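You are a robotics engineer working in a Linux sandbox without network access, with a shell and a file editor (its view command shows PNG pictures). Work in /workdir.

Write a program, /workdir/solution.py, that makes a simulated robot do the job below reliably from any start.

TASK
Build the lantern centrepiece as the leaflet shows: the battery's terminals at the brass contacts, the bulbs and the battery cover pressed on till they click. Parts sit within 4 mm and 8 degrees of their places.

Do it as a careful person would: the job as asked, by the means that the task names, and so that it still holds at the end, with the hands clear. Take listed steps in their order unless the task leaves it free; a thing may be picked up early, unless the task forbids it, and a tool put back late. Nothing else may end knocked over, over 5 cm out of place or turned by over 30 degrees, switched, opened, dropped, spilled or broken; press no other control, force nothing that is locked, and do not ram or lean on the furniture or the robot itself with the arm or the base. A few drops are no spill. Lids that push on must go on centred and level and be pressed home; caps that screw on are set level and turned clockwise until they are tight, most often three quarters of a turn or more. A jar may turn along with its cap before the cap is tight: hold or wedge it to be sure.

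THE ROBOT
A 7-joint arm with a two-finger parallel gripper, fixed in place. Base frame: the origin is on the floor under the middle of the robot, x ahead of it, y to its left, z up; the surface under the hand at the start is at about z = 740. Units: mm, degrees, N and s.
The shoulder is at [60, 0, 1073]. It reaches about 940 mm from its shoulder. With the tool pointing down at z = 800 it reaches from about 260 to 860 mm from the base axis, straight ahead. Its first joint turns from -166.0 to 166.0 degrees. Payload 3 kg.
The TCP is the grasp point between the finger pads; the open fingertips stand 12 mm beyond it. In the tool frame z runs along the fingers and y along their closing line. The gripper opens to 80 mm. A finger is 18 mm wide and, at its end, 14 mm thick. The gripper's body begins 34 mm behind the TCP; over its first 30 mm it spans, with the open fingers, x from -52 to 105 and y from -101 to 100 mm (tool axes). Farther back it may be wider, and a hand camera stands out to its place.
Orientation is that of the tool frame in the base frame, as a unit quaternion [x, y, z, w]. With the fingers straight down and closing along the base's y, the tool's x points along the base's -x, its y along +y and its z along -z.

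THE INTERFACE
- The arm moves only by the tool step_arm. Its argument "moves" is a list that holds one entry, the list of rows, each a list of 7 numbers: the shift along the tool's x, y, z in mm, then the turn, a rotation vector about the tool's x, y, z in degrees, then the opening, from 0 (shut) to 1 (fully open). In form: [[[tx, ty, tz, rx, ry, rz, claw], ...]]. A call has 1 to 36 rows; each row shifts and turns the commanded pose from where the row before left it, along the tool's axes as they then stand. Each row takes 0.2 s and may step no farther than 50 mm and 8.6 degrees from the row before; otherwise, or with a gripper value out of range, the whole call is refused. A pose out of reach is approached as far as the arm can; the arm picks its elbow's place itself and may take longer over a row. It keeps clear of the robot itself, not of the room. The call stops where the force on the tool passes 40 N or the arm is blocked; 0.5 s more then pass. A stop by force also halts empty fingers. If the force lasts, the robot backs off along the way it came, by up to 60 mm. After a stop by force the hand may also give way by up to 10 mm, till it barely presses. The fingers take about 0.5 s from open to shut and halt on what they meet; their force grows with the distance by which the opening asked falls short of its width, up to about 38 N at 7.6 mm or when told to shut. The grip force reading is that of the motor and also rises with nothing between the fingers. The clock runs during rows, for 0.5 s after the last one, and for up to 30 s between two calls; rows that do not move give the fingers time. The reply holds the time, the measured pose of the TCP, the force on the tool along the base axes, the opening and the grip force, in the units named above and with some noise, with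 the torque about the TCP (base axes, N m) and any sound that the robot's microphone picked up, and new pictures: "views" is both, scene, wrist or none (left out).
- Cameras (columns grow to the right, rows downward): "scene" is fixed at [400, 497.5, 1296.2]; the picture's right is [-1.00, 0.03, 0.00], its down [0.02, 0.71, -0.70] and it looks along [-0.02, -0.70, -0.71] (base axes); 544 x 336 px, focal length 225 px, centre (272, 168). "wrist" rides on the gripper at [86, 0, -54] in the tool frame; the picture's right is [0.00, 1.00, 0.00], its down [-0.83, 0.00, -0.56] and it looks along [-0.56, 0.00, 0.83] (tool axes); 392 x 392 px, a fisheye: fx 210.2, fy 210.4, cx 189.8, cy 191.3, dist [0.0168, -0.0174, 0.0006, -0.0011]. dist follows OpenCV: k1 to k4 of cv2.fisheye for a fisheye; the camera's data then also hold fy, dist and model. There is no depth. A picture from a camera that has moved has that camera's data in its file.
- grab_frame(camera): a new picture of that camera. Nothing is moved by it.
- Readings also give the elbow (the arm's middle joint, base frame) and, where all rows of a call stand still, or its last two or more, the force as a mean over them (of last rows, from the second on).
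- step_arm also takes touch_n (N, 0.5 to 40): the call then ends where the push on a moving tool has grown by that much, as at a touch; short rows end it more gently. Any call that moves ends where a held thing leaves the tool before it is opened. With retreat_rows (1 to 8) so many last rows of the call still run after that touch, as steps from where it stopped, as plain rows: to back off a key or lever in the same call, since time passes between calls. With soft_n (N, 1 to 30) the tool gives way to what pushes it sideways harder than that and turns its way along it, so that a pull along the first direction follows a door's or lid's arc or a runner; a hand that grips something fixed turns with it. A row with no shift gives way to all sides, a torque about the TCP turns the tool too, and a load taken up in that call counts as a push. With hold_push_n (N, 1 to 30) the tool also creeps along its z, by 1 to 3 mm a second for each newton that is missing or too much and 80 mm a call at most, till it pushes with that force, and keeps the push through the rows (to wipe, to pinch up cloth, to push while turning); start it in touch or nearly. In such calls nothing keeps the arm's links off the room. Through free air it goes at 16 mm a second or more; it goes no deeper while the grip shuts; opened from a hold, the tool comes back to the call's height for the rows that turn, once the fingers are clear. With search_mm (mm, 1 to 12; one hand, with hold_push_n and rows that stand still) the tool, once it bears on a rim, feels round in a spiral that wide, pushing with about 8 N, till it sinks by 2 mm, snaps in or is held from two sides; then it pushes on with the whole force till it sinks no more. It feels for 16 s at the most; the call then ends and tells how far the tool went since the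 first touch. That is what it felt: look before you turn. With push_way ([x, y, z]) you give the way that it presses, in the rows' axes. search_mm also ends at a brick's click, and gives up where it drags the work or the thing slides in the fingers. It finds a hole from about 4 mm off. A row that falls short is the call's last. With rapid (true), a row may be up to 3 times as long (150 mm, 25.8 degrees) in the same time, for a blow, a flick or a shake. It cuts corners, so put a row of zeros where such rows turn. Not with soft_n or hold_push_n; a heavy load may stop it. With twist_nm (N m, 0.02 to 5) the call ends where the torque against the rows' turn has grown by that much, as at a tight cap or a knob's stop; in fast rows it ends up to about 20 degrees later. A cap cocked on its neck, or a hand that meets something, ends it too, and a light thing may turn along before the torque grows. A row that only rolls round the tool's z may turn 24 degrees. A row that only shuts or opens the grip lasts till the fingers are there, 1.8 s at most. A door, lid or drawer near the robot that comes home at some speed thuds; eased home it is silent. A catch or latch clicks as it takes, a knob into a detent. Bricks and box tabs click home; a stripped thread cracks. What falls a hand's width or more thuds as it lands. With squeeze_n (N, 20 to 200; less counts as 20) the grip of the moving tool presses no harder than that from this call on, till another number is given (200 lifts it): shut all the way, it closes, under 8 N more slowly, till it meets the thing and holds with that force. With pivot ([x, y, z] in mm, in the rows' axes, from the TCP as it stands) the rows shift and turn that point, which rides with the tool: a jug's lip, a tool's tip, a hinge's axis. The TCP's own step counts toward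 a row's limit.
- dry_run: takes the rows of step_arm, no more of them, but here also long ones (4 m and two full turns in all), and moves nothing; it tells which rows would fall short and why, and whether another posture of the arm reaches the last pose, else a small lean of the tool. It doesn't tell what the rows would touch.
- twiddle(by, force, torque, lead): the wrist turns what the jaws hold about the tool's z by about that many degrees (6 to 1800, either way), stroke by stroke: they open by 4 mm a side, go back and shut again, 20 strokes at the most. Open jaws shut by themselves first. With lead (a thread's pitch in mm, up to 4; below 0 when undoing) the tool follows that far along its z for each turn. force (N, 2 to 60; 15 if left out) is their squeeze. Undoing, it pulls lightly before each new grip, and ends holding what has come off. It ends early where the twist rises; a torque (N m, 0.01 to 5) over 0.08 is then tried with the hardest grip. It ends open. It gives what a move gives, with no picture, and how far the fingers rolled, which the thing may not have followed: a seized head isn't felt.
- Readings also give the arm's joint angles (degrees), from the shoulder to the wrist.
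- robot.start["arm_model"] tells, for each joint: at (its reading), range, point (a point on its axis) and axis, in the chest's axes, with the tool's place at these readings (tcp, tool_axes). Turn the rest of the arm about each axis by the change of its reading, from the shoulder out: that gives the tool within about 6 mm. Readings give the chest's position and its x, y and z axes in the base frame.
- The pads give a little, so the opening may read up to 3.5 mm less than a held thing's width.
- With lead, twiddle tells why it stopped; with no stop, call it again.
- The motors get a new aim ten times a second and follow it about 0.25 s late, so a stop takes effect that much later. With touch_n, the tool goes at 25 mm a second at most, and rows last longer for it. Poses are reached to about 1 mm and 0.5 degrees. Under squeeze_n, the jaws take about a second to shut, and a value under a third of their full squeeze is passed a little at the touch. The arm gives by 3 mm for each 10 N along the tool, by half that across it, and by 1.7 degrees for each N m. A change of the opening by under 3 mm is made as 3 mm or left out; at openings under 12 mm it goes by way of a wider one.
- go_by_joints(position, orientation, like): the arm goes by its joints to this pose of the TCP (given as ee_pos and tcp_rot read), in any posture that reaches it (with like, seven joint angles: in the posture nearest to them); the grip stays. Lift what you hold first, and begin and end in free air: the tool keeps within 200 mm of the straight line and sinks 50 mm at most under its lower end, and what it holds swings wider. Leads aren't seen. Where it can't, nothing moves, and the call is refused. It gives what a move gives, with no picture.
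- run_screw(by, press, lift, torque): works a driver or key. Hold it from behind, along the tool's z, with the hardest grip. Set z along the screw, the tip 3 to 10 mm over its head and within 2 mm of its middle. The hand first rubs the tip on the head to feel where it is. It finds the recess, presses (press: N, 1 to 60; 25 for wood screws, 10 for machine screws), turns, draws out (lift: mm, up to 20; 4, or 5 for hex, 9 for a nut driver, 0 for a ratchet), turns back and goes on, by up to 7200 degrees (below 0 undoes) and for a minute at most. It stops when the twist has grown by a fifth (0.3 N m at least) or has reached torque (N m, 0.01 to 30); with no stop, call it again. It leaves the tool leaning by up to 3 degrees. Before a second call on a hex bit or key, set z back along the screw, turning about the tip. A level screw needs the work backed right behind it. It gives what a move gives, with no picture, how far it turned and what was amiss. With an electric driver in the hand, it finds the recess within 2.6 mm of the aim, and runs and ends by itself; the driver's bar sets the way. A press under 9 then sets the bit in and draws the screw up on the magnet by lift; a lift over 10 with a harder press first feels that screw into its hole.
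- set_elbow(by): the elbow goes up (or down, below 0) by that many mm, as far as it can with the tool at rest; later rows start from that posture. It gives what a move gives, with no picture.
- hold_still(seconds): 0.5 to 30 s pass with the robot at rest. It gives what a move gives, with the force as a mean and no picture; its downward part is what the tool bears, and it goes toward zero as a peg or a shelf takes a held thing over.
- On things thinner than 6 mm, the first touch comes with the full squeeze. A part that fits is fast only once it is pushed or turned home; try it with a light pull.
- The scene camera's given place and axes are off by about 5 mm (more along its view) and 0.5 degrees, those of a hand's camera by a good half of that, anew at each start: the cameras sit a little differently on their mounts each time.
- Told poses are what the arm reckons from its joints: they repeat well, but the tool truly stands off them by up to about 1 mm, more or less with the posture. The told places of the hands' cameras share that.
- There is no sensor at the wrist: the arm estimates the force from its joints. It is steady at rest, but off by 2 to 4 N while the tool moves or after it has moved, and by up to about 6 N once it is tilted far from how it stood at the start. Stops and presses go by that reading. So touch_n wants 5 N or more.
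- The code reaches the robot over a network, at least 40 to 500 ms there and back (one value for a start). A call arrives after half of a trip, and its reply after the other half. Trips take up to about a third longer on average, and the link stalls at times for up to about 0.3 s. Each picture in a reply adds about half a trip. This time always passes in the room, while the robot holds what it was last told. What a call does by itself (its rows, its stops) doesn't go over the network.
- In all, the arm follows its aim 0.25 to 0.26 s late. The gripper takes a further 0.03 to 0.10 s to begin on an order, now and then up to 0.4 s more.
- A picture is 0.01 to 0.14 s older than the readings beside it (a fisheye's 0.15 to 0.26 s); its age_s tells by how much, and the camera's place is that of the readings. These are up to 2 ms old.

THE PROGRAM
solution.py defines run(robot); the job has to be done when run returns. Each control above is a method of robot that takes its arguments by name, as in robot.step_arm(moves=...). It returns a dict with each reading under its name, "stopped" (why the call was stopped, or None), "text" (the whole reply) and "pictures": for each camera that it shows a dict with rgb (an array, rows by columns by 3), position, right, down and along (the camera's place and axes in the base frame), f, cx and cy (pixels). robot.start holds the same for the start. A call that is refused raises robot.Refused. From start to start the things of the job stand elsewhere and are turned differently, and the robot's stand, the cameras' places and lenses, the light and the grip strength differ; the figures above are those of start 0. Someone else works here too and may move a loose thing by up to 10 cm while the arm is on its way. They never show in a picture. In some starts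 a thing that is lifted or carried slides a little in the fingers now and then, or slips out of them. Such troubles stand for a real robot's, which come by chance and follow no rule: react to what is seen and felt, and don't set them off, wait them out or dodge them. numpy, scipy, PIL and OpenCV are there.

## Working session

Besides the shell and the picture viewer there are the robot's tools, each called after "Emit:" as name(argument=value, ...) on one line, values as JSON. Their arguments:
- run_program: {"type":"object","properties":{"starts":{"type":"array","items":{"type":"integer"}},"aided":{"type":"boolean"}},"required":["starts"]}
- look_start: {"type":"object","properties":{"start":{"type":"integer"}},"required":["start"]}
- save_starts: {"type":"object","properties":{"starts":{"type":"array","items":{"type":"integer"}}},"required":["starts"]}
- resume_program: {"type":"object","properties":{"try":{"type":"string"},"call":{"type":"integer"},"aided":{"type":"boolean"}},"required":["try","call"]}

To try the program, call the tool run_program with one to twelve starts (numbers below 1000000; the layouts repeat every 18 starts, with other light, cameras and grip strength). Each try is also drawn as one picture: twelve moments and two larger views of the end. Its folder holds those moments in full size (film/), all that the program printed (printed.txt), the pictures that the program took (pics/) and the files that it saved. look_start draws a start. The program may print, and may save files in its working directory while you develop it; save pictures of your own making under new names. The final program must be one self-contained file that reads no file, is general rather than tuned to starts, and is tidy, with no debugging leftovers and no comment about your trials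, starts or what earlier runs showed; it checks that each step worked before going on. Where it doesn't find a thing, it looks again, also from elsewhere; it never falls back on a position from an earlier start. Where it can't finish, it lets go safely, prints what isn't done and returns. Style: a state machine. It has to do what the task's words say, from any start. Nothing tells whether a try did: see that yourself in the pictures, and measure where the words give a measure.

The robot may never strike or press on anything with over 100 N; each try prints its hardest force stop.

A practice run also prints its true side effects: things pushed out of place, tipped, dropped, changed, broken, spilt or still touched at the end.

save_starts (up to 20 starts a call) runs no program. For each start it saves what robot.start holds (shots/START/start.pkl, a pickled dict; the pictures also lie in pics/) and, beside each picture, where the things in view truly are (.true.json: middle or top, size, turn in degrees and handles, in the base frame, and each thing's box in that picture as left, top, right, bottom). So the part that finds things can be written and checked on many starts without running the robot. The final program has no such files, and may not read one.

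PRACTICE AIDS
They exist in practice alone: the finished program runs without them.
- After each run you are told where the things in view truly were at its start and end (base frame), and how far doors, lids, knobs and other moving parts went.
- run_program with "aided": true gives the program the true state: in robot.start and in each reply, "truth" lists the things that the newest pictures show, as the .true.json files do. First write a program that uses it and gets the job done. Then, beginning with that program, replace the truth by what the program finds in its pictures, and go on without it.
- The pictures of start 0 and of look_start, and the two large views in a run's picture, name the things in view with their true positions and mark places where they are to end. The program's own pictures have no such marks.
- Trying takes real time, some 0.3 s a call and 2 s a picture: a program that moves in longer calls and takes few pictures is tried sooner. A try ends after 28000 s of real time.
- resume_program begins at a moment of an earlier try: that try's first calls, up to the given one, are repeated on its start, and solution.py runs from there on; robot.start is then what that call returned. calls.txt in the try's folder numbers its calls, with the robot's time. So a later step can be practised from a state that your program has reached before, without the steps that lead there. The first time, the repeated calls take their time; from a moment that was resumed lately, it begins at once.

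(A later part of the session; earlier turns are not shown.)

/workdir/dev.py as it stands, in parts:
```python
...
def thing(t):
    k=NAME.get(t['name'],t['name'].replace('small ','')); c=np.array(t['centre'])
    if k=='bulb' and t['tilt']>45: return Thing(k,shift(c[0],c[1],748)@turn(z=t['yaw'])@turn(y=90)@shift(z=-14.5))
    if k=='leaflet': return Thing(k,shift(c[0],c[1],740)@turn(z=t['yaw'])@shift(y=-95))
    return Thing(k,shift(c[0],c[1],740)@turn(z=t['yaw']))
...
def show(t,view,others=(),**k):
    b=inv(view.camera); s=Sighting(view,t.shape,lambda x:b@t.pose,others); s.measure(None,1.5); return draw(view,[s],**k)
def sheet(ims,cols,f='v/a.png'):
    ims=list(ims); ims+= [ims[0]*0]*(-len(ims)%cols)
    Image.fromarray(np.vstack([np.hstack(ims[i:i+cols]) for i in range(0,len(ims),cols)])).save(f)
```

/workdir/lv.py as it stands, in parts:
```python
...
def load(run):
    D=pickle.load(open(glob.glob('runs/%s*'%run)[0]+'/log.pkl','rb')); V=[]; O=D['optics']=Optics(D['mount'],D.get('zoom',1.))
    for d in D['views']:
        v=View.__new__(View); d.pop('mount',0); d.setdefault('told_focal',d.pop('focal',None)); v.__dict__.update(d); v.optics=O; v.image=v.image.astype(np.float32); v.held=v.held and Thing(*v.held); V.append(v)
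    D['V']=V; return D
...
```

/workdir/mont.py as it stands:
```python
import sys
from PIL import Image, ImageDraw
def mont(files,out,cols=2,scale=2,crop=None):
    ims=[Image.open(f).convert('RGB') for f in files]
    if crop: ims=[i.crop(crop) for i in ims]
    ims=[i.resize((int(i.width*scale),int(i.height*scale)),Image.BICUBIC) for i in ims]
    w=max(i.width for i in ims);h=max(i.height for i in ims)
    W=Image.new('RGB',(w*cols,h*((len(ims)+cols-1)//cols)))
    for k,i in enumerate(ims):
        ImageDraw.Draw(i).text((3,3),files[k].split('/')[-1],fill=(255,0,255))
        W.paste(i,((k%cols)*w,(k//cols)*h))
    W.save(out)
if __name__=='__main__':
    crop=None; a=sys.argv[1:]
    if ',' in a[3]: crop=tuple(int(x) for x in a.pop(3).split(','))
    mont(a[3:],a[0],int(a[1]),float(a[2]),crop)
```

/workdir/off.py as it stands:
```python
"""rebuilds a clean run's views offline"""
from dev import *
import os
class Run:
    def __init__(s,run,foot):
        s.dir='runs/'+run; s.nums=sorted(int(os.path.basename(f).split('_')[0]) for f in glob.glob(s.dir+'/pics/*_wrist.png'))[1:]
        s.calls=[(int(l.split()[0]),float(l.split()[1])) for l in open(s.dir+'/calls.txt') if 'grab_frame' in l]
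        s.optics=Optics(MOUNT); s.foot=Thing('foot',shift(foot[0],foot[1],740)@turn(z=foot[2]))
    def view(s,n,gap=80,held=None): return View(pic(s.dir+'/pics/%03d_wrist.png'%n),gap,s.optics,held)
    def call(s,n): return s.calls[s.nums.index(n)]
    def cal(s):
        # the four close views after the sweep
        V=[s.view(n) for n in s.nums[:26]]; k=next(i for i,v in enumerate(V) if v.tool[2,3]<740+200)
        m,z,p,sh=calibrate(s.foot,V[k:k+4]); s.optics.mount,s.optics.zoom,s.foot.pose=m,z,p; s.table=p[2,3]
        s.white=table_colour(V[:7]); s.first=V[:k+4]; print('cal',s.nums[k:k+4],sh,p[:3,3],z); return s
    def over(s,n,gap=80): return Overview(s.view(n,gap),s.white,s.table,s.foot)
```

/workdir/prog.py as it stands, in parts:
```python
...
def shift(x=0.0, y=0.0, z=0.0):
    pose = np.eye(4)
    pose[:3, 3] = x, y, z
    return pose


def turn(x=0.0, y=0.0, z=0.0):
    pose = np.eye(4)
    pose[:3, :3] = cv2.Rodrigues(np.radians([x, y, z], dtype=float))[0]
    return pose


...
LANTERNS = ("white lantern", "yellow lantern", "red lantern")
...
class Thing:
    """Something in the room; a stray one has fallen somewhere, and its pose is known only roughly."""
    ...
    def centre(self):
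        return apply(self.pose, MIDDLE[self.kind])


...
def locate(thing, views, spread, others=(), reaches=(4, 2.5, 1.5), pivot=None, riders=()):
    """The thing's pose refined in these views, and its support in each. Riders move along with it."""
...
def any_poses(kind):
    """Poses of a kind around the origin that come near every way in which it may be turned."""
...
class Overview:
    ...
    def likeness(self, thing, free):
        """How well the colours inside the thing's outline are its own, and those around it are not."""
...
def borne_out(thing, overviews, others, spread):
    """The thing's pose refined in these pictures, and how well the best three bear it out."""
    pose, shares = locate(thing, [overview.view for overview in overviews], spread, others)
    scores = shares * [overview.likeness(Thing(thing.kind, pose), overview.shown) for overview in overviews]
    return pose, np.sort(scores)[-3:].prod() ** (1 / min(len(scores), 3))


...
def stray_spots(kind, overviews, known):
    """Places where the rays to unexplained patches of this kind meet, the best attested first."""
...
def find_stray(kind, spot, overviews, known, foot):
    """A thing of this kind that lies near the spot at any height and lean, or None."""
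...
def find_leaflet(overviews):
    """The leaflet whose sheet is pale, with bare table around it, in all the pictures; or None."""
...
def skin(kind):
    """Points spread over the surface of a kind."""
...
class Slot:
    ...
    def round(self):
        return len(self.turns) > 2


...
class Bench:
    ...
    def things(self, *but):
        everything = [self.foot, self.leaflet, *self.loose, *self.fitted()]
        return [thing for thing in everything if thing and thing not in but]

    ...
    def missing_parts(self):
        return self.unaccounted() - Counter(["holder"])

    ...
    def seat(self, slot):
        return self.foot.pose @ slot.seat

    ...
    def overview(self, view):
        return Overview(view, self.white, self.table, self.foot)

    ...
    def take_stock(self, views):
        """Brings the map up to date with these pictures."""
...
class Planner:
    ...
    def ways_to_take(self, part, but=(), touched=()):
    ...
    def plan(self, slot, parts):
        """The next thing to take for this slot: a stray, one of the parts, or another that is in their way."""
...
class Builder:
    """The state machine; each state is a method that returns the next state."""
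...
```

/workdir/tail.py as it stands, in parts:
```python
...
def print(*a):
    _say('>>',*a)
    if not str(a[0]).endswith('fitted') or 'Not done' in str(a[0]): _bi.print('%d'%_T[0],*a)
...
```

```bash
cd /workdir && cat > t54.py <<'E'
from dev import *
O=pickle.load(open('v/h1.pkl','rb'))+pickle.load(open('v/h2.pkl','rb')); print(len(O))
f=lambda v:'-' if v is None else '['+' '.join('%.1f'%x for x in v if x is not None)+']'
last=None
for o in O:
    if o['sw']>o['sc']+.12 or o['sc']<.4:
        k=(o['run'],o['kind'],round(o['t']/25))
        if k==last: continue
        last=k
        print(o['run'].replace('start',''),o['idx'],o['kind'][:9],'s %.2f cur %.2f wide %.2f'%(o['s'],o['sc'],o['sw']),'ang %d'%o['ang'],'d',f(o['d']),'ec',f(o['ec']),'ew',f(o['ew']),'tilt',f(o['tilt']))
E
python t54.py | cut -c1-210
```

```text
645
025_101 62 battery s 0.48 cur 0.48 wide 0.78 ang 55 d [-0.6 0.0 -0.6 -0.2 -2.4 0.2] ec [1.0 2.1 -0.3] ew [1.1 2.4 0.3] tilt [1.7 1.4 0.0]
025_101 75 battery s 0.54 cur 0.54 wide 0.71 ang 6 d [-0.3 0.0 0.1 0.2 -1.6 0.2] ec [0.6 1.7 0.4] ew [0.7 1.8 -0.2] tilt [108.3 109.8 108.0]
025_103 120 battery s 0.23 cur 0.23 wide 0.33 ang 65 d [1.9 0.4 3.4 -0.7 1.1 0.3] ec [9.7 0.7 0.4] ew [11.0 0.7 -3.1] tilt [59.4 58.3 90.0]
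025_105 55 battery s 0.65 cur 0.65 wide 0.80 ang 57 d [0.8 0.0 -0.1 -0.1 1.6 -0.1] ec [-0.1 -0.1 0.2] ew [0.1 -0.6 0.4] tilt [0.4 1.3 0.0]
027_107 112 bulb s 0.34 cur 0.34 wide 0.47 ang 16 d [-8.7 -0.3 8.1 0.7 -1.1 0.4] ec - ew - tilt [92.8 93.9]
027_107 113 bulb s 0.20 cur 0.20 wide 0.29 ang 16 d [-8.9 -0.3 7.8 0.8 -2.0 0.3] ec - ew - tilt [93.0 95.0]
027_107 126 white lan s 0.24 cur 0.24 wide 0.56 ang 58 d [-1.6 0.0 12.1 -0.1 -2.2 -0.0] ec [0.3 -0.2 14.0] ew [0.6 0.4 1.9] tilt [0.1 2.1 0.0]
027_107 128 white lan s 0.42 cur 0.42 wide 0.64 ang 58 d [-0.4 0.0 1.9 -0.0 2.4 -0.0] ec [-0.1 0.5 0.8] ew [0.8 1.5 -1.1] tilt [0.1 2.5 0.0]
027_110 22 battery s 0.45 cur 0.45 wide 0.61 ang 57 d [-0.9 0.0 -0.4 -0.2 -3.4 0.1] ec [-0.0 0.3 -0.3] ew [0.4 0.3 -0.1] tilt [0.4 3.7 0.0]
027_110 98 white lan s 0.30 cur 0.30 wide 0.65 ang 56 d [0.2 -0.0 -0.8 0.1 1.3 0.0] ec [0.1 0.4 -0.7] ew [0.4 0.4 0.1] tilt [0.3 1.4 0.0]
027_110 99 white lan s 0.45 cur 0.45 wide 0.65 ang 57 d [0.4 0.1 -0.9 -0.2 1.3 0.0] ec [0.7 0.2 -0.7] ew [0.8 0.2 0.2] tilt [0.1 1.2 0.0]
027_110 105 white lan s 0.09 cur 0.09 wide 0.21 ang 78 d [0.5 -0.2 -1.2 0.3 1.6 -0.1] ec [-0.2 0.1 -12.8] ew [-0.0 0.3 -11.8] tilt [0.2 1.7 0.0]
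027_110 116 yellow la s 0.41 cur 0.41 wide 0.64 ang 57 d [0.8 0.0 -0.9 -0.1 1.9 0.0] ec [-0.1 1.1 -1.4] ew [-0.1 1.1 -0.6] tilt [0.4 1.7 0.0]
027_110 118 yellow la s 0.40 cur 0.40 wide 0.49 ang 57 d [0.4 0.0 0.1 -0.0 1.1 -0.0] ec [0.9 0.6 0.6] ew [1.0 0.6 0.5] tilt [0.2 1.2 1.0]
027_110 122 red lante s 0.57 cur 0.57 wide 0.72 ang 57 d [0.6 0.0 0.1 -0.1 1.4 -0.0] ec [0.7 0.8 -0.5] ew [0.6 0.8 -0.5] tilt [0.2 1.3 0.0]
027_113 65 bulb s 0.51 cur 0.51 wide 0.79 ang 60 d [0.7 -0.0 -0.6 -0.1 1.1 0.0] ec [0.4 0.4 -0.5] ew [0.3 0.1 0.1] tilt [0.2 1.0 0.0]
027_113 72 bulb s 0.56 cur 0.56 wide 0.70 ang 8 d [-8.8 -0.5 7.5 1.0 1.3 0.1] ec [1.4 -0.7 -1.5] ew [-1.4 1.3 -12.5] tilt [0.2 1.5 0.0]
027_114 54 medium st s 0.64 cur 0.64 wide 0.77 ang 80 d [-0.8 0.1 -0.5 -0.1 -0.4 0.0] ec [0.7 -0.6 -0.1] ew [0.4 -0.5 0.7] tilt [0.1 0.5 0.0]
027_114 100 white lan s 0.35 cur 0.35 wide 0.47 ang 80 d [3.6 -0.2 11.2 0.3 -1.6 -0.1] ec [-0.4 -0.3 0.3] ew [-0.3 -0.4 -11.4] tilt [0.3 1.4 0.0]
027_116 22 battery s 0.65 cur 0.65 wide 0.81 ang 57 d [0.8 0.1 -0.4 -0.5 2.5 0.2] ec [0.1 0.3 1.6] ew [-0.3 0.2 2.0] tilt [0.2 2.6 0.0]
027_116 60 long stem s 0.61 cur 0.61 wide 0.82 ang 89 d [-0.6 0.7 0.3 -0.4 -0.7 0.4] ec [0.5 0.2 1.8] ew [0.5 0.1 1.9] tilt [0.2 0.8 1.0]
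027_116 96 white lan s 0.33 cur 0.33 wide 0.57 ang 57 d [-1.4 -0.5 11.2 1.0 1.5 -0.0] ec [-0.8 -1.4 11.9] ew [1.0 -0.4 0.7] tilt [0.2 1.8 2.0]
027_117 119 red lante s 0.35 cur 0.35 wide 0.52 ang 59 d [-0.0 0.1 -1.2 -0.2 -0.7 -0.0] ec [0.9 0.9 -1.2] ew [0.7 0.7 -0.1] tilt [0.4 0.6 0.0]
027_118 22 battery s 0.64 cur 0.64 wide 0.77 ang 76 d [-0.4 -0.1 -0.0 0.2 -0.9 -0.1] ec [1.1 -1.4 0.7] ew [1.4 -1.5 0.9] tilt [0.3 0.8 0.0]
031_204 52 medium st s 0.65 cur 0.65 wide 0.85 ang 77 d [-0.3 0.7 0.1 -0.7 0.3 0.3] ec [-0.1 -1.2 -0.5] ew [0.1 -0.7 -0.4] tilt [0.5 0.8 1.0]
031_204 71 bulb s 0.65 cur 0.65 wide 0.79 ang 13 d [-2.6 -0.0 1.2 0.2 -2.2 -0.2] ec [0.4 -0.1 -0.7] ew [0.6 -0.8 -3.6] tilt [0.1 2.3 1.0]
031_204 113 yellow la s 0.13 cur 0.13 wide 0.40 ang 66 d [-1.3 0.0 -0.7 0.1 0.2 0.0] ec [4.8 -1.0 -0.7] ew [3.6 -0.6 0.3] tilt [0.2 0.0 0.0]
031_208 35 short ste s 0.49 cur 0.49 wide 0.79 ang 69 d [-3.2 -0.2 -0.3 0.3 -3.5 -0.0] ec [-1.0 -1.2 -0.2] ew [-0.0 -0.3 0.7] tilt [0.1 3.5 3.0]
031_208 121 yellow la s 0.40 cur 0.40 wide 0.41 ang 69 d [0.2 0.0 -0.0 -0.0 -0.1 0.0] ec [-0.2 -0.5 -0.4] ew [-0.4 -0.4 -0.3] tilt [0.1 0.1 1.0]
023_90 74 battery s 0.26 cur 0.26 wide 0.27 ang 66 d [0.7 0.4 2.5 -1.2 -0.5 0.2] ec [1.5 -6.5 4.4] ew [1.9 -6.1 1.7] tilt [117.4 117.7 90.0]
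023_90 216 bulb s 0.63 cur 0.63 wide 0.78 ang 21 d [-2.3 -0.0 1.2 0.3 -1.1 -0.3] ec [0.7 -1.8 -0.2] ew [0.1 -1.0 -2.7] tilt [0.2 1.0 0.0]
023_92 22 battery s 0.36 cur 0.36 wide 0.52 ang 57 d [-0.0 -0.1 -1.0 0.3 0.7 -0.1] ec [-1.7 0.4 -1.2] ew [-1.6 0.4 -0.1] tilt [0.0 0.7 0.0]
023_92 168 bulb s 0.33 cur 0.33 wide 0.66 ang 20 d [1.4 0.0 1.1 0.1 -0.4 -0.1] ec [-0.0 0.5 -5.6] ew [-0.5 -0.9 -4.4] tilt [0.3 0.3 2.0]
023_92 169 bulb s 0.28 cur 0.28 wide 0.29 ang 72 d [0.1 -0.0 0.0 0.0 0.0 0.2] ec [7.2 4.1 -2.2] ew [7.3 4.2 -2.2] tilt [93.0 93.0 91.0]
023_92 195 bulb s 0.19 cur 0.19 wide 0.25 ang 47 d [-1.3 0.0 9.3 0.1 0.4 0.0] ec [1.8 2.2 0.6] ew [2.0 2.4 -8.9] tilt [62.6 63.1 83.0]
023_92 196 bulb s 0.20 cur 0.20 wide 0.33 ang 17 d [-7.5 0.0 9.6 -0.0 0.3 0.5] ec [-2.6 -0.1 1.3] ew [-2.9 -0.4 -11.0] tilt [93.0 93.3 53.0]
023_92 242 bulb s 0.57 cur 0.57 wide 0.75 ang 82 d [-0.3 0.0 -0.6 0.3 -1.4 -0.3] ec [-1.4 0.0 -0.1] ew [-1.4 0.1 0.3] tilt [93.2 94.6 93.0]
023_92 259 bulb s 0.60 cur 0.60 wide 0.72 ang 10 d [-5.0 -0.2 2.8 0.8 -2.2 -0.4] ec [-0.1 -1.0 -1.3] ew [-0.6 0.2 -7.0] tilt [0.1 2.2 1.0]
023_92 275 bulb s 0.59 cur 0.59 wide 0.79 ang 10 d [-0.4 0.0 -0.1 0.1 -0.2 -0.3] ec [-0.2 -1.0 -1.8] ew [-0.2 -1.2 -2.2] tilt [0.2 0.3 1.0]
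023_92 287 bulb s 0.66 cur 0.66 wide 0.79 ang 10 d [-0.4 0.1 -0.0 0.0 -0.2 -0.3] ec [-0.5 -1.0 -1.5] ew [-0.6 -1.1 -1.9] tilt [0.1 0.3 1.0]
023_92 299 bulb s 0.24 cur 0.24 wide 0.88 ang 10 d [-1.0 -0.1 -1.5 0.1 -0.9 -0.1] ec [-0.6 -0.0 -0.4] ew [0.0 1.4 -0.8] tilt [0.1 0.8 1.0]
023_92 303 bulb s 0.16 cur 0.16 wide 0.82 ang 10 d [-1.3 0.1 -1.5 0.1 -0.5 -0.3] ec [-0.1 0.8 -0.9] ew [-0.7 -0.8 -1.5] tilt [0.1 0.6 1.0]
023_92 311 bulb s 0.34 cur 0.34 wide 0.86 ang 10 d [-1.3 -0.0 -1.8 0.1 -0.6 -0.0] ec [-0.2 -0.3 -0.1] ew [-0.6 1.7 -0.6] tilt [0.1 0.6 1.0]
023_96 113 medium st s 0.62 cur 0.62 wide 0.77 ang 79 d [-1.4 -0.3 0.1 0.3 -1.2 -0.0] ec [1.1 0.2 -0.0] ew [0.7 0.4 0.3] tilt [0.3 1.0 0.0]
023_96 183 bulb s 0.58 cur 0.58 wide 0.76 ang 10 d [-2.7 0.1 1.3 0.5 -1.4 -0.9] ec - ew - tilt [0.3 1.5]
023_96 195 bulb s 0.65 cur 0.65 wide 0.85 ang 20 d [-0.2 0.1 -0.3 0.5 -0.9 -0.9] ec [-0.7 0.6 -1.6] ew [-0.7 0.8 -1.8] tilt [0.1 1.1 1.0]
024_100 22 battery s 0.65 cur 0.65 wide 0.81 ang 77 d [-0.6 0.1 0.2 -0.3 -1.1 -0.1] ec [0.9 -0.6 0.1] ew [1.3 -0.8 0.1] tilt [0.2 0.9 0.0]
024_100 58 cover s 0.64 cur 0.64 wide 0.77 ang 20 d [-2.9 -0.2 1.3 0.5 0.4 0.5] ec [-0.4 0.0 -0.4] ew [0.1 -0.4 -3.3] tilt [80.1 79.7 78.0]
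024_100 70 short ste s 0.62 cur 0.62 wide 0.77 ang 69 d [-0.7 0.5 0.1 -0.8 -0.0 0.1] ec [0.4 -1.5 0.2] ew [0.6 -0.9 0.3] tilt [0.2 1.0 1.0]
024_100 98 short ste s 0.23 cur 0.23 wide 0.37 ang 29 d [-5.5 1.2 11.7 -1.1 -1.0 -0.3] ec [4.2 -0.7 16.7] ew [4.5 1.5 4.2] tilt [30.2 28.8 12.0]
024_100 99 short ste s 0.27 cur 0.27 wide 0.33 ang 57 d [-2.2 0.8 8.7 -0.9 -1.5 -0.0] ec [-8.0 -9.3 13.4] ew [-7.2 -8.0 4.7] tilt [0.1 1.7 17.0]
024_100 119 short ste s 0.61 cur 0.61 wide 0.86 ang 2 d [-3.3 0.3 2.0 -0.1 -0.4 -0.4] ec [0.7 -1.7 0.1] ew [0.6 -1.4 -3.8] tilt [0.1 0.5 1.0]
024_100 234 yellow la s 0.39 cur 0.39 wide 0.37 ang 69 d [-0.2 -0.0 0.2 0.0 -0.0 -0.0] ec [-0.4 -0.3 -0.3] ew [-0.2 -0.2 -0.5] tilt [0.3 0.3 1.0]
024_95 129 bulb s 0.61 cur 0.61 wide 0.77 ang 56 d [0.3 0.1 -0.3 -0.3 0.7 0.0] ec [-0.0 -0.8 0.4] ew [-0.1 -0.9 0.7] tilt [0.1 0.8 0.0]
024_95 135 bulb s 0.50 cur 0.50 wide 0.63 ang 11 d [0.0 -0.0 -0.1 -0.2 -1.3 0.1] ec [1.8 -1.2 -0.6] ew [1.6 -1.1 -0.5] tilt [0.3 1.6 3.0]
024_97 40 cover s 0.34 cur 0.34 wide 0.45 ang 67 d [-0.5 0.0 -0.7 -0.0 -2.4 -0.0] ec - ew - tilt [0.2 2.4]
024_97 74 bulb s 0.63 cur 0.63 wide 0.75 ang 39 d [0.0 -0.1 -0.2 0.3 -1.4 -0.1] ec [-0.5 1.0 -0.3] ew [-0.4 0.9 0.2] tilt [93.1 91.7 93.0]
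024_97 94 bulb s 0.55 cur 0.55 wide 0.76 ang 32 d [0.1 -0.1 -0.6 -0.3 -1.5 0.6] ec [-0.1 0.3 -2.2] ew [-0.2 0.6 -2.1] tilt [0.2 1.8 2.0]
024_97 151 bulb s 0.56 cur 0.56 wide 0.80 ang 72 d [-0.3 -0.1 -0.6 -0.4 -0.9 0.6] ec - ew - tilt [93.1 94.0]
024_97 158 white lan s 0.53 cur 0.53 wide 0.68 ang 57 d [0.7 0.0 -0.0 -0.1 1.1 -0.0] ec [0.3 1.0 -0.0] ew [0.2 0.8 0.0] tilt [0.4 1.4 0.0]
024_97 163 white lan s 0.16 cur 0.16 wide 0.59 ang 57 d [0.4 -0.0 -0.8 -0.1 1.4 -0.0] ec [0.3 1.1 -0.9] ew [0.5 1.1 -0.1] tilt [0.1 1.3 0.0]
024_97 175 yellow la s 0.24 cur 0.24 wide 0.60 ang 57 d [0.2 0.0 -0.5 -0.1 1.2 -0.0] ec [0.2 1.1 0.1] ew [0.4 1.1 0.7] tilt [0.1 1.4 0.0]
024_98 22 battery s 0.61 cur 0.61 wide 0.79 ang 57 d [0.6 0.0 -0.3 -0.1 2.8 0.2] ec [-0.2 1.0 -0.4] ew [-0.4 1.0 -0.0] tilt [0.2 2.9 0.0]
024_98 107 bulb s 0.18 cur 0.18 wide 0.47 ang 17 d [1.0 -0.0 0.9 0.0 0.2 0.6] ec [1.4 -1.2 3.3] ew [0.2 -0.6 3.2] tilt [93.1 93.3 86.0]
024_99 46 battery s 0.61 cur 0.61 wide 0.74 ang 48 d [-0.6 -0.0 -0.3 0.1 -2.9 0.0] ec [-1.1 0.3 0.0] ew [-0.9 0.3 0.1] tilt [0.2 2.8 0.0]
024_99 190 bulb s 0.55 cur 0.55 wide 0.72 ang 40 d [0.8 -0.2 -0.2 -0.0 -0.1 -0.7] ec [-0.3 1.5 -1.2] ew [-0.1 0.8 -0.8] tilt [93.1 93.1 93.0]
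026_101 74 battery s 0.17 cur 0.17 wide 0.57 ang 84 d [4.8 0.1 10.1 -0.2 -0.5 0.0] ec [1.5 -0.5 -1.2] ew [1.0 -0.4 -12.5] tilt [89.9 90.4 90.0]
026_103 21 battery s 0.63 cur 0.63 wide 0.76 ang 56 d [0.2 -0.0 -0.2 0.1 -0.7 0.1] ec [2.6 1.7 -0.6] ew [2.4 1.5 -0.4] tilt [0.6 1.3 0.0]
026_103 63 battery s 0.14 cur 0.14 wide 0.20 ang 56 d [-0.3 0.2 0.9 -0.4 -1.5 0.6] ec [8.4 -0.9 7.0] ew [8.7 -0.7 6.3] tilt [59.6 58.1 77.0]
026_103 75 battery s 0.51 cur 0.51 wide 0.71 ang 56 d [0.2 0.0 -0.4 0.2 1.2 0.0] ec [1.2 -0.3 -1.5] ew [1.0 -0.2 -1.1] tilt [89.8 90.0 90.0]
026_103 95 battery s 0.37 cur 0.37 wide 0.55 ang 26 d [0.5 0.0 0.3 -0.1 3.4 0.2] ec [0.4 -0.7 -0.8] ew [0.4 -0.8 -0.7] tilt [0.2 3.5 0.0]
026_103 96 battery s 0.56 cur 0.56 wide 0.83 ang 26 d [0.6 0.1 0.3 -0.2 3.6 -0.2] ec [0.0 -0.7 -0.2] ew [0.0 -0.9 -0.1] tilt [0.3 3.7 1.0]
026_104 34 battery s 0.56 cur 0.56 wide 0.73 ang 8 d [-0.1 0.0 -0.2 -0.2 -1.1 -0.2] ec [0.9 0.1 -2.4] ew [1.2 0.2 -2.5] tilt [110.1 111.2 110.0]
026_104 53 battery s 0.52 cur 0.52 wide 0.74 ang 8 d [-0.4 0.0 0.3 -0.3 -1.7 -0.1] ec [1.3 -0.4 -0.9] ew [1.5 -0.4 -1.6] tilt [110.2 111.9 110.0]
026_104 102 cover s 0.59 cur 0.59 wide 0.73 ang 27 d [0.3 0.0 -0.2 0.2 1.6 -0.2] ec - ew - tilt [0.2 1.4]
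026_105 31 battery s 0.58 cur 0.58 wide 0.72 ang 78 d [-0.3 -0.0 0.1 0.3 -1.2 0.2] ec [-0.0 -0.2 0.1] ew [0.5 -0.2 0.0] tilt [179.7 178.5 180.0]
026_105 136 battery s 0.12 cur 0.12 wide 0.21 ang 56 d [-0.6 -0.6 8.7 2.1 -0.6 -1.0] ec [6.2 0.9 6.1] ew [5.4 1.3 -2.3] tilt [107.0 104.8 90.0]
026_105 143 battery s 0.48 cur 0.48 wide 0.61 ang 56 d [-0.2 0.0 0.3 -0.3 1.7 -0.0] ec [0.5 0.2 0.3] ew [0.3 0.3 0.3] tilt [90.1 88.4 90.0]
028_119 170 white lan s 0.61 cur 0.61 wide 0.75 ang 56 d [-0.2 -0.2 0.0 0.2 0.4 -0.1] ec [-0.7 -0.3 1.6] ew [-0.3 -0.4 1.5] tilt [0.4 0.8 0.0]
028_119 176 white lan s 0.30 cur 0.30 wide 0.58 ang 56 d [0.2 -0.0 -0.9 -0.0 1.2 -0.0] ec [-0.2 -0.6 0.4] ew [0.1 -0.6 1.3] tilt [0.4 0.9 0.0]
028_119 188 yellow la s 0.50 cur 0.50 wide 0.69 ang 56 d [0.6 0.2 0.1 -0.4 1.3 -0.0] ec [0.3 0.0 1.2] ew [0.3 -0.0 1.1] tilt [0.2 1.5 0.0]
028_121 91 bulb s 0.55 cur 0.55 wide 0.68 ang 73 d [-0.2 0.0 -0.2 0.2 0.2 -0.2] ec [0.1 0.8 0.4] ew [-0.0 0.7 0.7] tilt [93.3 93.1 93.0]
028_121 447 bulb s 0.20 cur 0.20 wide 0.43 ang 53 d [-0.2 0.0 2.1 -0.2 0.2 0.4] ec [-1.9 0.1 -0.6] ew [-1.9 0.0 -2.8] tilt [49.4 49.6 85.0]
028_122 95 bulb s 0.65 cur 0.65 wide 0.87 ang 33 d [0.3 -0.1 -0.3 -0.2 -1.4 0.7] ec [1.0 0.4 -0.4] ew [1.0 0.4 -0.1] tilt [0.3 1.6 1.0]
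028_122 96 bulb s 0.60 cur 0.60 wide 0.74 ang 33 d [0.2 -0.1 -0.4 -0.3 -1.3 0.5] ec [0.8 -0.1 -0.0] ew [0.8 -0.0 0.2] tilt [0.3 1.5 1.0]
028_122 207 bulb s 0.55 cur 0.55 wide 0.68 ang 35 d [0.2 0.2 -0.0 -0.5 0.7 -0.2] ec [0.6 -0.3 0.7] ew [0.6 -0.2 0.8] tilt [1.2 1.6 6.0]
028_123 24 battery s 0.34 cur 0.34 wide 0.49 ang 57 d [1.1 0.0 -0.7 -0.1 1.9 0.0] ec [1.5 0.7 0.5] ew [2.4 0.8 1.3] tilt [0.4 2.1 0.0]
028_124 23 battery s 0.44 cur 0.44 wide 0.56 ang 56 d [0.1 -0.0 0.0 -0.1 -0.6 0.9] ec [-0.8 2.3 -0.2] ew [-0.7 2.2 -0.2] tilt [0.1 0.7 0.0]
028_124 103 bulb s 0.56 cur 0.56 wide 0.71 ang 25 d [0.8 -0.2 -0.1 0.1 -0.4 -0.4] ec [-1.0 -0.4 -1.0] ew [-0.6 0.0 -0.4] tilt [93.0 92.6 91.0]
029_121 21 battery s 0.59 cur 0.59 wide 0.75 ang 57 d [-0.1 0.2 -0.2 -0.5 -0.9 0.4] ec [2.4 2.0 -0.6] ew [2.3 2.0 -0.4] tilt [0.4 0.8 1.0]
029_121 50 short ste s 0.59 cur 0.59 wide 0.79 ang 90 d [0.0 0.0 -0.8 -0.0 0.7 0.0] ec [0.2 0.2 -0.0] ew [0.1 0.2 0.6] tilt [0.1 0.7 0.0]
029_121 97 bulb s 0.66 cur 0.66 wide 0.84 ang 19 d [-0.1 0.1 -0.5 0.3 -1.3 -0.5] ec [-0.2 0.3 -3.1] ew [-0.2 0.5 -3.0] tilt [0.0 1.4 1.0]
029_121 131 white lan s 0.49 cur 0.49 wide 0.63 ang 57 d [0.3 0.0 -0.7 -0.2 1.0 -0.0] ec [0.0 0.8 -0.9] ew [0.2 0.7 -0.2] tilt [0.3 1.3 0.0]
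029_121 133 white lan s 0.44 cur 0.44 wide 0.69 ang 58 d [1.0 0.1 -0.2 -0.1 1.6 -0.1] ec [-0.1 0.6 -0.7] ew [-0.2 0.2 -0.6] tilt [0.1 1.7 0.0]
029_121 137 white lan s 0.42 cur 0.42 wide 0.61 ang 57 d [0.3 0.0 -0.4 -0.3 0.4 0.1] ec [0.6 0.8 -0.4] ew [0.5 0.7 0.0] tilt [0.3 0.8 0.0]
029_121 143 yellow la s 0.41 cur 0.41 wide 0.62 ang 58 d [0.6 0.1 -0.7 -0.3 1.3 -0.0] ec [0.0 1.0 -1.0] ew [-0.0 0.9 -0.3] tilt [0.4 1.3 0.0]
029_121 149 yellow la s 0.38 cur 0.38 wide 0.54 ang 70 d [-0.8 0.1 0.2 -0.3 -0.5 0.1] ec [-0.1 0.1 -1.7] ew [0.3 0.6 -1.7] tilt [0.3 0.8 1.0]
029_121 150 yellow la s 0.34 cur 0.34 wide 0.43 ang 70 d [-0.6 -0.1 0.1 0.2 -0.5 0.0] ec [0.1 -0.6 -0.8] ew [-0.3 -0.2 -0.8] tilt [0.1 0.6 0.0]
029_121 155 red lante s 0.32 cur 0.32 wide 0.64 ang 58 d [0.4 0.2 -0.9 -0.5 0.4 -0.0] ec [0.7 0.5 -0.5] ew [0.5 0.4 0.4] tilt [0.2 0.5 0.0]
029_121 160 red lante s 0.24 cur 0.24 wide 0.48 ang 58 d [0.0 0.1 -0.8 -0.3 0.5 -0.0] ec [0.0 1.1 -0.4] ew [-0.0 1.2 0.4] tilt [0.2 0.5 0.0]
029_122 59 medium st s 0.65 cur 0.65 wide 0.77 ang 78 d [-1.0 -0.5 0.4 0.5 -0.6 -0.2] ec [0.9 -1.1 1.7] ew [0.5 -0.5 1.7] tilt [0.3 0.5 0.0]
029_122 100 bulb s 0.61 cur 0.61 wide 0.89 ang 32 d [0.3 0.1 -0.2 0.4 -1.5 -0.4] ec [0.5 -0.0 -1.0] ew [0.6 -0.1 -0.7] tilt [0.2 1.6 1.0]
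```

```bash
cd /workdir && export OMP_NUM_THREADS=1 OPENBLAS_NUM_THREADS=1; P=runs/030_start208/pics; F=""; for n in 272 275 287 290 293 341 344 347; do F="$F $P/${n}_wrist.png"; done; python mont.py v/b.png 4 1.0 $F
cat > t55.py <<'E'
from off import *
class Rb: pass
def builder(R,s):
    r=Rb(); r.start=pickle.load(open(f'shots/{s%18}/start.pkl','rb')); b=Builder(r); B=b.bench; B.foot,B.table,B.white=R.foot,R.table,R.white; b.optics=R.optics
    O=[B.overview(v) for v in R.first[:-4]]; B.leaflet=find_leaflet(O); B.take_stock(R.first); return b,B
def fill(B,ks):
    for k in ks: B.slots[k].part=Thing(B.slots[k].kind,B.seat(B.slots[k]))
if __name__=='__main__':
    R=Run('030_start208',(613,98,-91)).cal(); b,B=builder(R,208)
    B.loose=[t for t in B.loose if t.kind not in('battery','cover','short stem','medium stem')]; fill(B,range(5))
    print([(t.kind,t.centre.round()) for t in B.things()]); print(B.missing_parts())
    V=[R.view(n,46) for n in (287,290,293)]; B.take_stock(V); print(B.missing_parts())
    st=[t for t in B.loose if t.kind=='medium stem']; print([(t.centre,t.pose[:3,2]) for t in st])
    if not st:
        V+=[R.view(n,46) for n in R.nums if 293<n<=337]; B.take_stock(V); print(B.missing_parts())
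        st=[t for t in B.loose if t.kind=='medium stem']; print([(t.centre,t.pose[:3,2]) for t in st])
    if st:
        W=b.planner.ways_to_take(st[0]); print(len(W),[(round(p.cost),) for p in W]); print(b.planner.plan(B.slots[5],st))
    pickle.dump((b.bench,),open('v/s208.pkl','wb'))
E
python t55.py
```

```text
cal [65, 69, 72, 76] 0.9331343663616793 [613.18  97.56 740.42] 0.9979374387031043
[('foot', array([613.,  97., 754.])), ('leaflet', array([959., 193., 876.])), ('yellow lantern', array([ 841., -232.,  764.])), ('yellow lantern', array([ 607., -179.,  764.])), ('holder', array([770., 409., 750.])), ('white lantern', array([ 524., -285.,  764.])), ('red lantern', array([ 795., -104.,  764.])), ('white lantern', array([ 740., -250.,  764.])), ('long stem', array([589., 577., 794.])), ('bulb', array([551., 434., 748.])), ('bulb', array([500., 334., 748.])), ('bulb', array([476., 230., 748.])), ('bulb', array([597., 316., 748.])), ('bulb', array([612., 368., 748.])), ('battery', array([590.,  99., 756.])), ('cover', array([590.,  98., 778.])), ('short stem', array([647., 237., 777.])), ('short stem', array([640., -43., 777.])), ('medium stem', array([645., 167., 790.]))]
Counter({'medium stem': 1})
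Counter()
[(array([708.86, 186.2 , 751.3 ]), array([-0.33, -0.93,  0.13]))]
0 []
None
```

View /workdir/v/b.png

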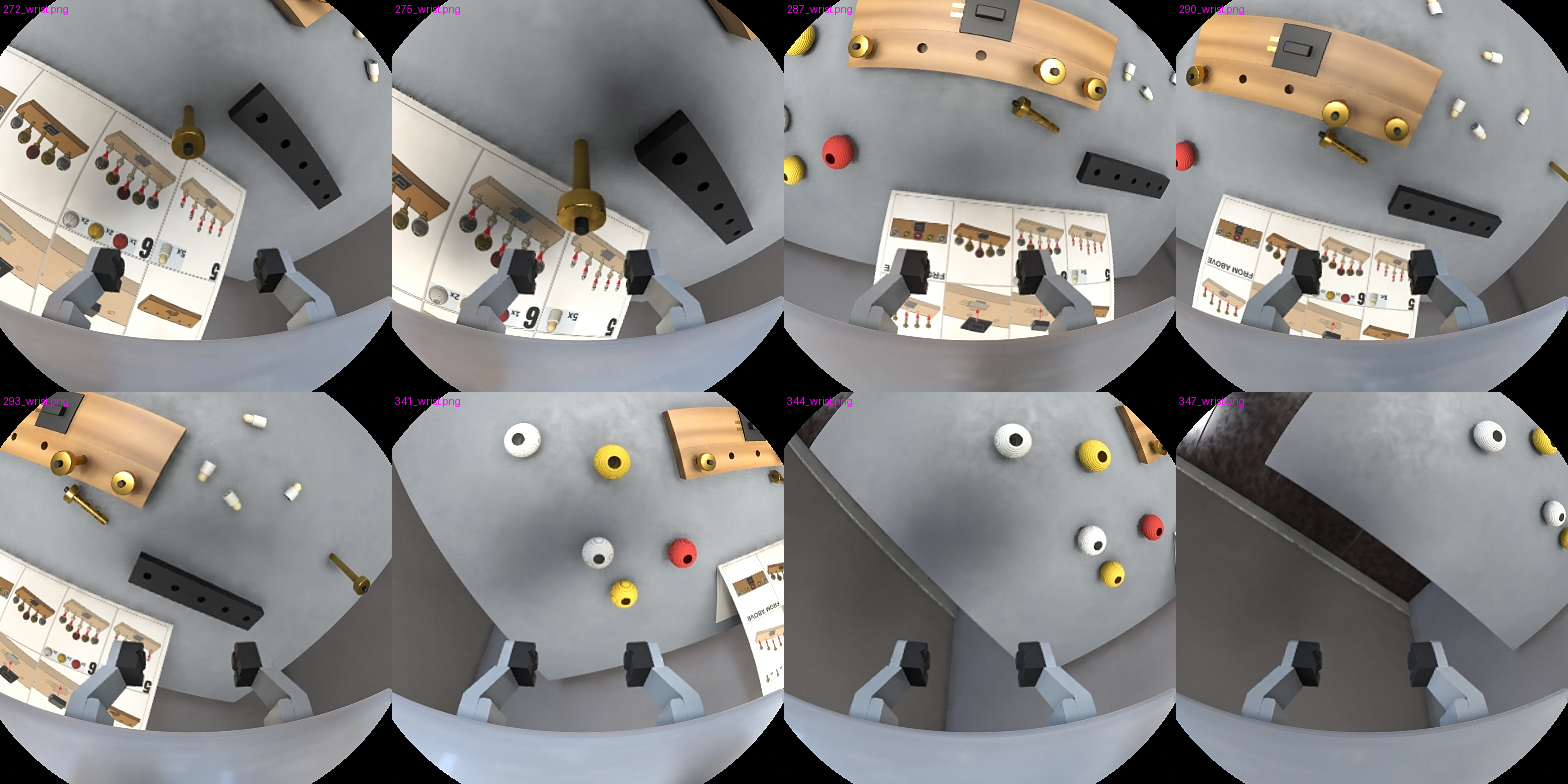

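```bash
cd /workdir && export OMP_NUM_THREADS=1 OPENBLAS_NUM_THREADS=1; cat > t56.py <<'E'
from t55 import *
R=Run('030_start204',(465,148,-170)).cal(); b,B=builder(R,204)
B.loose=[t for t in B.loose if t.kind in LANTERNS+('holder',)]; fill(B,[0,1,2,3,5,6,7,8])
V=[R.view(n,80) for n in R.nums if 573<=n<=620]; B.take_stock(V); print(B.missing_parts(),[(t.kind,t.centre.round()) for t in B.loose])
O=[B.overview(v) for v in V]
print(list(islice(stray_spots('medium stem',O,B.things()),5)))
ims=[]
for ns in ((625,628,631),(634,637,640),(645,648,651)):
    C=[R.over(n) for n in ns]; print(list(islice(stray_spots('medium stem',C,B.things()),5)))
    for spot in list(islice(stray_spots('medium stem',O,B.things()),3)):
        x=find_stray('medium stem',spot,C,B.things(),B.foot); print(ns,spot,x and (x.centre,x.pose[:3,2],len(b.planner.ways_to_take(x))))
        if x: ims+=[show(x,c.view) for c in C]
    ims+=[cv2.resize(C[1].view.image,(400,400)).astype(np.uint8)]
sheet(ims[:12],4)
E
python t56.py
```

```text
cal [68, 71, 75, 79] 0.9256857869303321 [465.31 148.04 739.68] 1.0027641937518117
Counter({'medium stem': 1}) [('yellow lantern', array([679., -50., 763.])), ('holder', array([722., 461., 750.])), ('yellow lantern', array([413., -19., 763.])), ('white lantern', array([ 672., -206.,  763.])), ('red lantern', array([521., -56., 763.])), ('white lantern', array([606., -54., 763.])), ('bulb', array([461., 271., 748.])), ('bulb', array([523., 295., 748.])), ('bulb', array([463., 415., 748.]))]
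[array([552.39,  86.51, 762.83])]
[array([552.29,  85.94, 763.6 ])]
(625, 628, 631) [552.39  86.51 762.83] None
[array([552.59,  86.03, 763.54])]
(634, 637, 640) [552.39  86.51 762.83] None
[]
(645, 648, 651) [552.39  86.51 762.83] None
```

View /workdir/v/a.png

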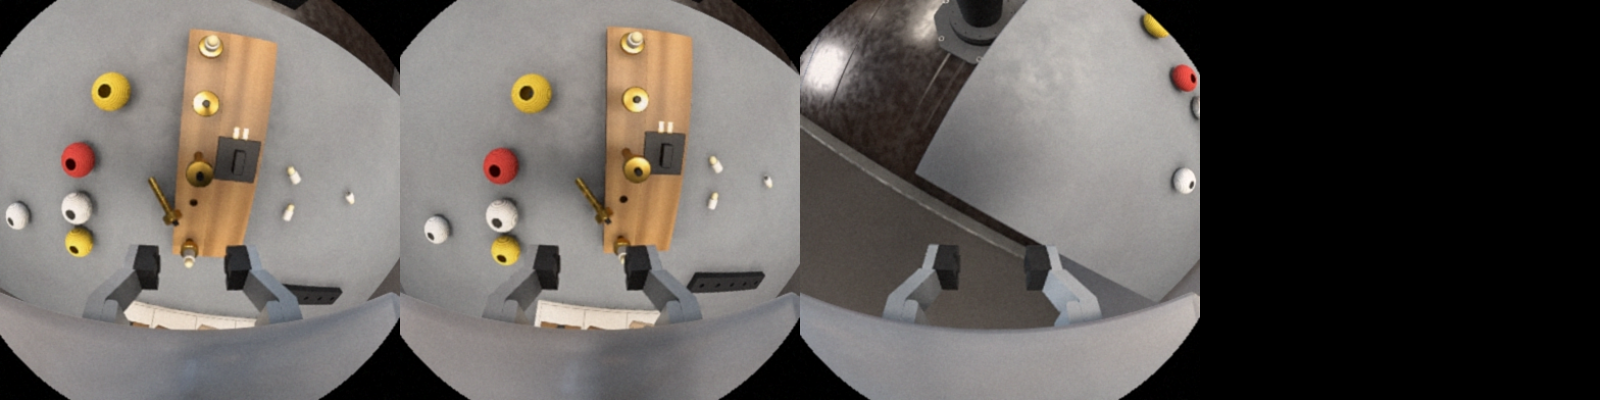

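```bash
cd /workdir && export OMP_NUM_THREADS=1 OPENBLAS_NUM_THREADS=1; cat > t57.py <<'E'
from t55 import *
R=Run('030_start204',(465,148,-170)).cal(); b,B=builder(R,204)
B.loose=[t for t in B.loose if t.kind in LANTERNS+('holder',)]; fill(B,[0,1,2,3,5,6,7,8])
kind='medium stem'; known=B.things(); ims=[]
for ns in ((625,628,631),(634,637,640)):
    C=[R.over(n) for n in ns]; spot=next(stray_spots(kind,C,known))
    G=[Thing(kind,shift(*spot)@p) for p in any_poses(kind)]; print(len(G))
    G.sort(key=lambda g:-sum(o.likeness(g,o.shown) for o in C))
    for count in (30,6,3):
        F=[borne_out(g,C,known,(8,8,8,25,25,25)) for g in G[:count]]; F.sort(key=lambda e:-e[1]); G=[Thing(kind,p) for p,_ in F]
        print([(round(s,2),Thing(kind,p).centre.round(),p[:3,2]) for p,s in F[:3]])
    g=G[0]; print(locate(g,[o.view for o in C],(1,)*6,known)[1],[o.likeness(g,o.shown) for o in C])
    ims+=[show(g,c.view,known) for c in C]
    m=C[1].colours['brass']; ims.append(cv2.resize((C[1].view.image*(.4+.6*m[...,None]))[140:270,130:260].astype(np.uint8),(400,400),interpolation=0))
sheet(ims,4)
E
python t57.py
```

```text
cal [68, 71, 75, 79] 0.9256857869303321 [465.31 148.04 739.68] 1.0027641937518117
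62
[(np.float64(0.24), array([555.,  90., 767.]), array([-0.14, -0.42, -0.9 ])), (np.float64(0.19), array([548.,  84., 763.]), array([ 0.75,  0.44, -0.5 ])), (np.float64(0.19), array([549.,  80., 759.]), array([0.4 , 0.69, 0.61]))]
[(np.float64(0.24), array([554.,  91., 767.]), array([-0.12, -0.42, -0.9 ])), (np.float64(0.22), array([556.,  91., 766.]), array([ 0.05, -0.36, -0.93])), (np.float64(0.22), array([550.,  81., 758.]), array([0.37, 0.66, 0.65]))]
[(np.float64(0.23), array([554.,  91., 767.]), array([-0.12, -0.42, -0.9 ])), (np.float64(0.22), array([557.,  91., 762.]), array([ 0.09, -0.33, -0.94])), (np.float64(0.22), array([550.,  82., 758.]), array([0.35, 0.66, 0.67]))]
[0.43 0.38 0.46] [np.float64(0.4253348214285714), np.float64(0.6066628749578699), np.float64(0.6680015756302522)]
62
[(np.float64(0.21), array([556.,  90., 766.]), array([-0.14, -0.41, -0.9 ])), (np.float64(0.21), array([549.,  80., 757.]), array([0.41, 0.68, 0.61])), (np.float64(0.19), array([548.,  83., 762.]), array([0.28, 0.39, 0.88]))]
[(np.float64(0.25), array([547.,  81., 759.]), array([0.46, 0.66, 0.59])), (np.float64(0.24), array([557.,  90., 763.]), array([-0.12, -0.37, -0.92])), (np.float64(0.2), array([548.,  82., 764.]), array([0.31, 0.38, 0.87]))]
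[(np.float64(0.25), array([557.,  91., 762.]), array([-0.1 , -0.35, -0.93])), (np.float64(0.25), array([546.,  80., 759.]), array([0.48, 0.66, 0.58])), (np.float64(0.2), array([548.,  82., 764.]), array([0.33, 0.38, 0.86]))]
[0.47 0.34 0.46] [np.float64(0.46726146721552486), np.float64(0.6253555465258025), np.float64(0.7071136237513873)]
```

View /workdir/v/a.png

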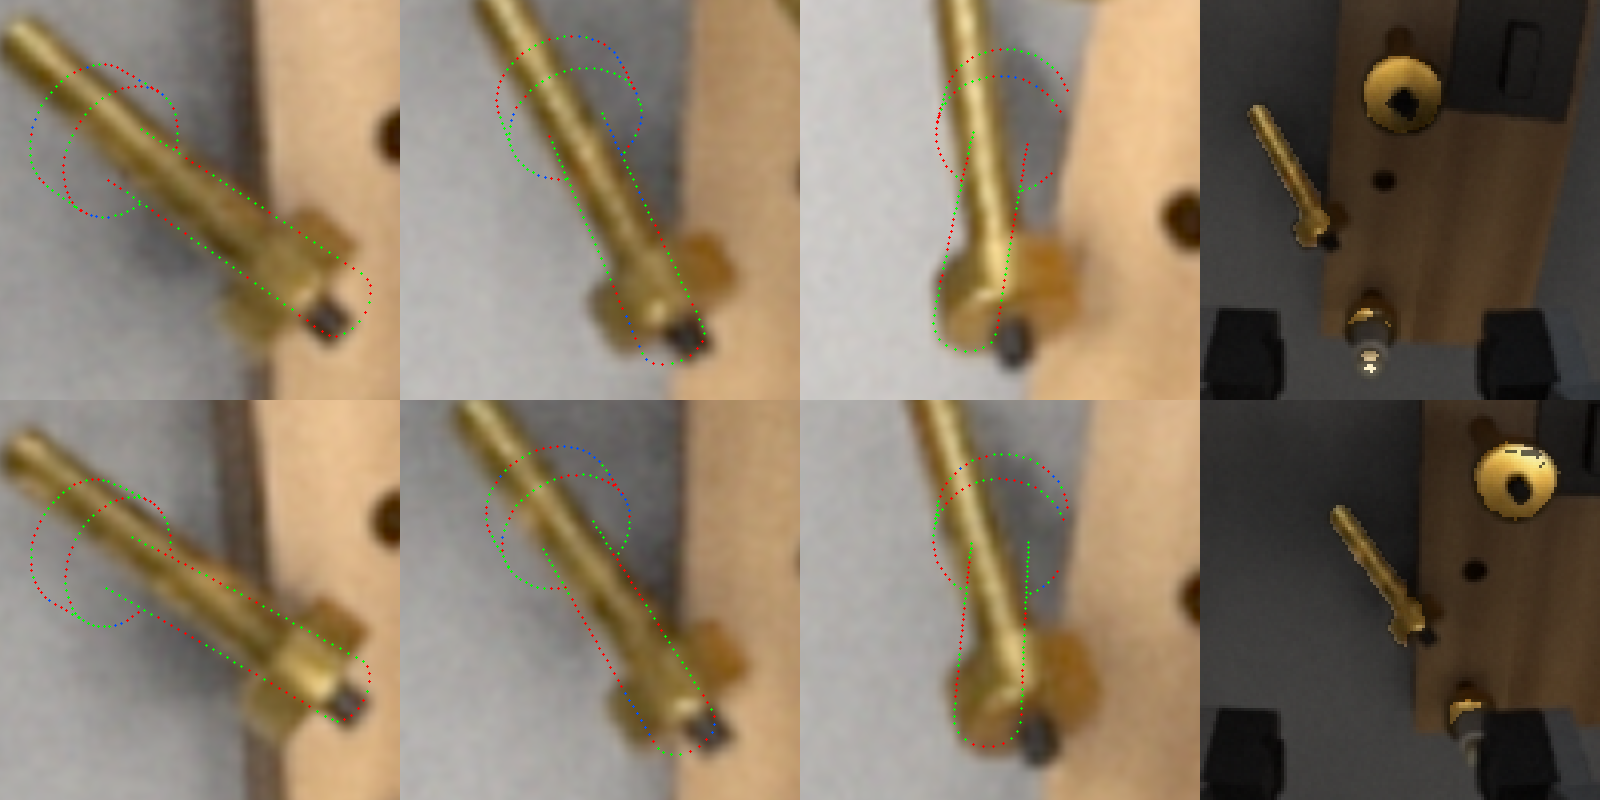

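```bash
cd /workdir && export OMP_NUM_THREADS=1 OPENBLAS_NUM_THREADS=1; cat > t58.py <<'E'
from t55 import *
R=Run('030_start204',(465,148,-170)).cal(); b,B=builder(R,204)
B.loose=[t for t in B.loose if t.kind in LANTERNS+('holder',)]; fill(B,[0,1,2,3,5,6,7,8])
kind='medium stem'; known=B.things(); ims=[]
def poses(step,along):
    P=[]
    for lean in range(0,181,step):
        for yaw in (range(0,360,step) if lean%180 else [0]):
            for a in along: P.append(turn(z=yaw)@turn(y=lean)@shift(z=a)@shift(*-skin(kind).mean(0)))
    return P
def bo(thing,O,others,spread,reaches):
    pose,sh=locate(thing,[o.view for o in O],spread,others,reaches)
    sc=sh*[o.likeness(Thing(thing.kind,pose),o.shown) for o in O]; return pose,np.sort(sc)[-3:].prod()**(1/3)
print(skin(kind).mean(0))
sets=[[R.over(n) for n in ns] for ns in ((625,628,631),(634,637,640))]
for step,along,reaches in ((30,(0,),(12,8,5,3,1.5)),(15,(0,),(4,2.5,1.5)),(15,(0,),(8,5,3,1.5)),(15,(-10,0,10),(4,2.5,1.5)),(30,(-10,0,10),(8,5,3,1.5))):
  for C in sets:
    t=time.time(); spot=next(stray_spots(kind,C,known))
    G=[Thing(kind,shift(*spot)@p) for p in poses(step,along)]
    G.sort(key=lambda g:-sum(o.likeness(g,o.shown) for o in C))
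    for count in (30,6):
        F=[bo(g,C,known,(8,8,8,25,25,25),reaches) for g in G[:count]]; F.sort(key=lambda e:-e[1]); G=[Thing(kind,p) for p,_ in F]
    print(step,along,reaches,[(round(float(s),2),Thing(kind,p).centre.round(),p[:3,2]) for p,s in F[:2]],'%.1f s'%(time.time()-t))
    ims.append(show(G[0],C[1].view,known,size=300))
sheet(ims,4)
E
python t58.py
```

```text
cal [68, 71, 75, 79] 0.9256857869303321 [465.31 148.04 739.68] 1.0027641937518117
[-0.02  0.07 50.19]
30 (0,) (12, 8, 5, 3, 1.5) [(0.44, array([551.,  87., 766.]), array([0.5 , 0.67, 0.55])), (0.44, array([550.,  87., 766.]), array([0.5 , 0.67, 0.55]))] 3.0 s
30 (0,) (12, 8, 5, 3, 1.5) [(0.48, array([551.,  87., 766.]), array([0.49, 0.66, 0.56])), (0.48, array([551.,  87., 766.]), array([0.49, 0.67, 0.56]))] 2.9 s
15 (0,) (4, 2.5, 1.5) [(0.25, array([551.,  82., 758.]), array([0.66, 0.64, 0.38])), (0.24, array([550.,  82., 758.]), array([0.66, 0.65, 0.37]))] 2.1 s
15 (0,) (4, 2.5, 1.5) [(0.25, array([547.,  81., 759.]), array([0.46, 0.66, 0.59])), (0.24, array([546.,  81., 759.]), array([0.49, 0.67, 0.56]))] 2.1 s
15 (0,) (8, 5, 3, 1.5) [(0.44, array([551.,  87., 766.]), array([0.49, 0.67, 0.56])), (0.44, array([551.,  87., 765.]), array([0.5 , 0.67, 0.55]))] 2.7 s
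15 (0,) (8, 5, 3, 1.5) [(0.48, array([551.,  87., 766.]), array([0.49, 0.67, 0.56])), (0.47, array([551.,  87., 766.]), array([0.49, 0.66, 0.56]))] 2.8 s
15 (-10, 0, 10) (4, 2.5, 1.5) [(0.44, array([551.,  87., 766.]), array([0.5 , 0.67, 0.56])), (0.44, array([551.,  87., 766.]), array([0.5 , 0.67, 0.56]))] 2.9 s
15 (-10, 0, 10) (4, 2.5, 1.5) [(0.48, array([551.,  88., 766.]), array([0.49, 0.66, 0.56])), (0.47, array([551.,  87., 766.]), array([0.49, 0.66, 0.56]))] 2.8 s
30 (-10, 0, 10) (8, 5, 3, 1.5) [(0.44, array([551.,  87., 765.]), array([0.5 , 0.67, 0.55])), (0.44, array([551.,  87., 766.]), array([0.49, 0.67, 0.56]))] 2.7 s
30 (-10, 0, 10) (8, 5, 3, 1.5) [(0.48, array([551.,  87., 766.]), array([0.49, 0.67, 0.56])), (0.47, array([551.,  87., 766.]), array([0.49, 0.66, 0.56]))] 2.7 s
```

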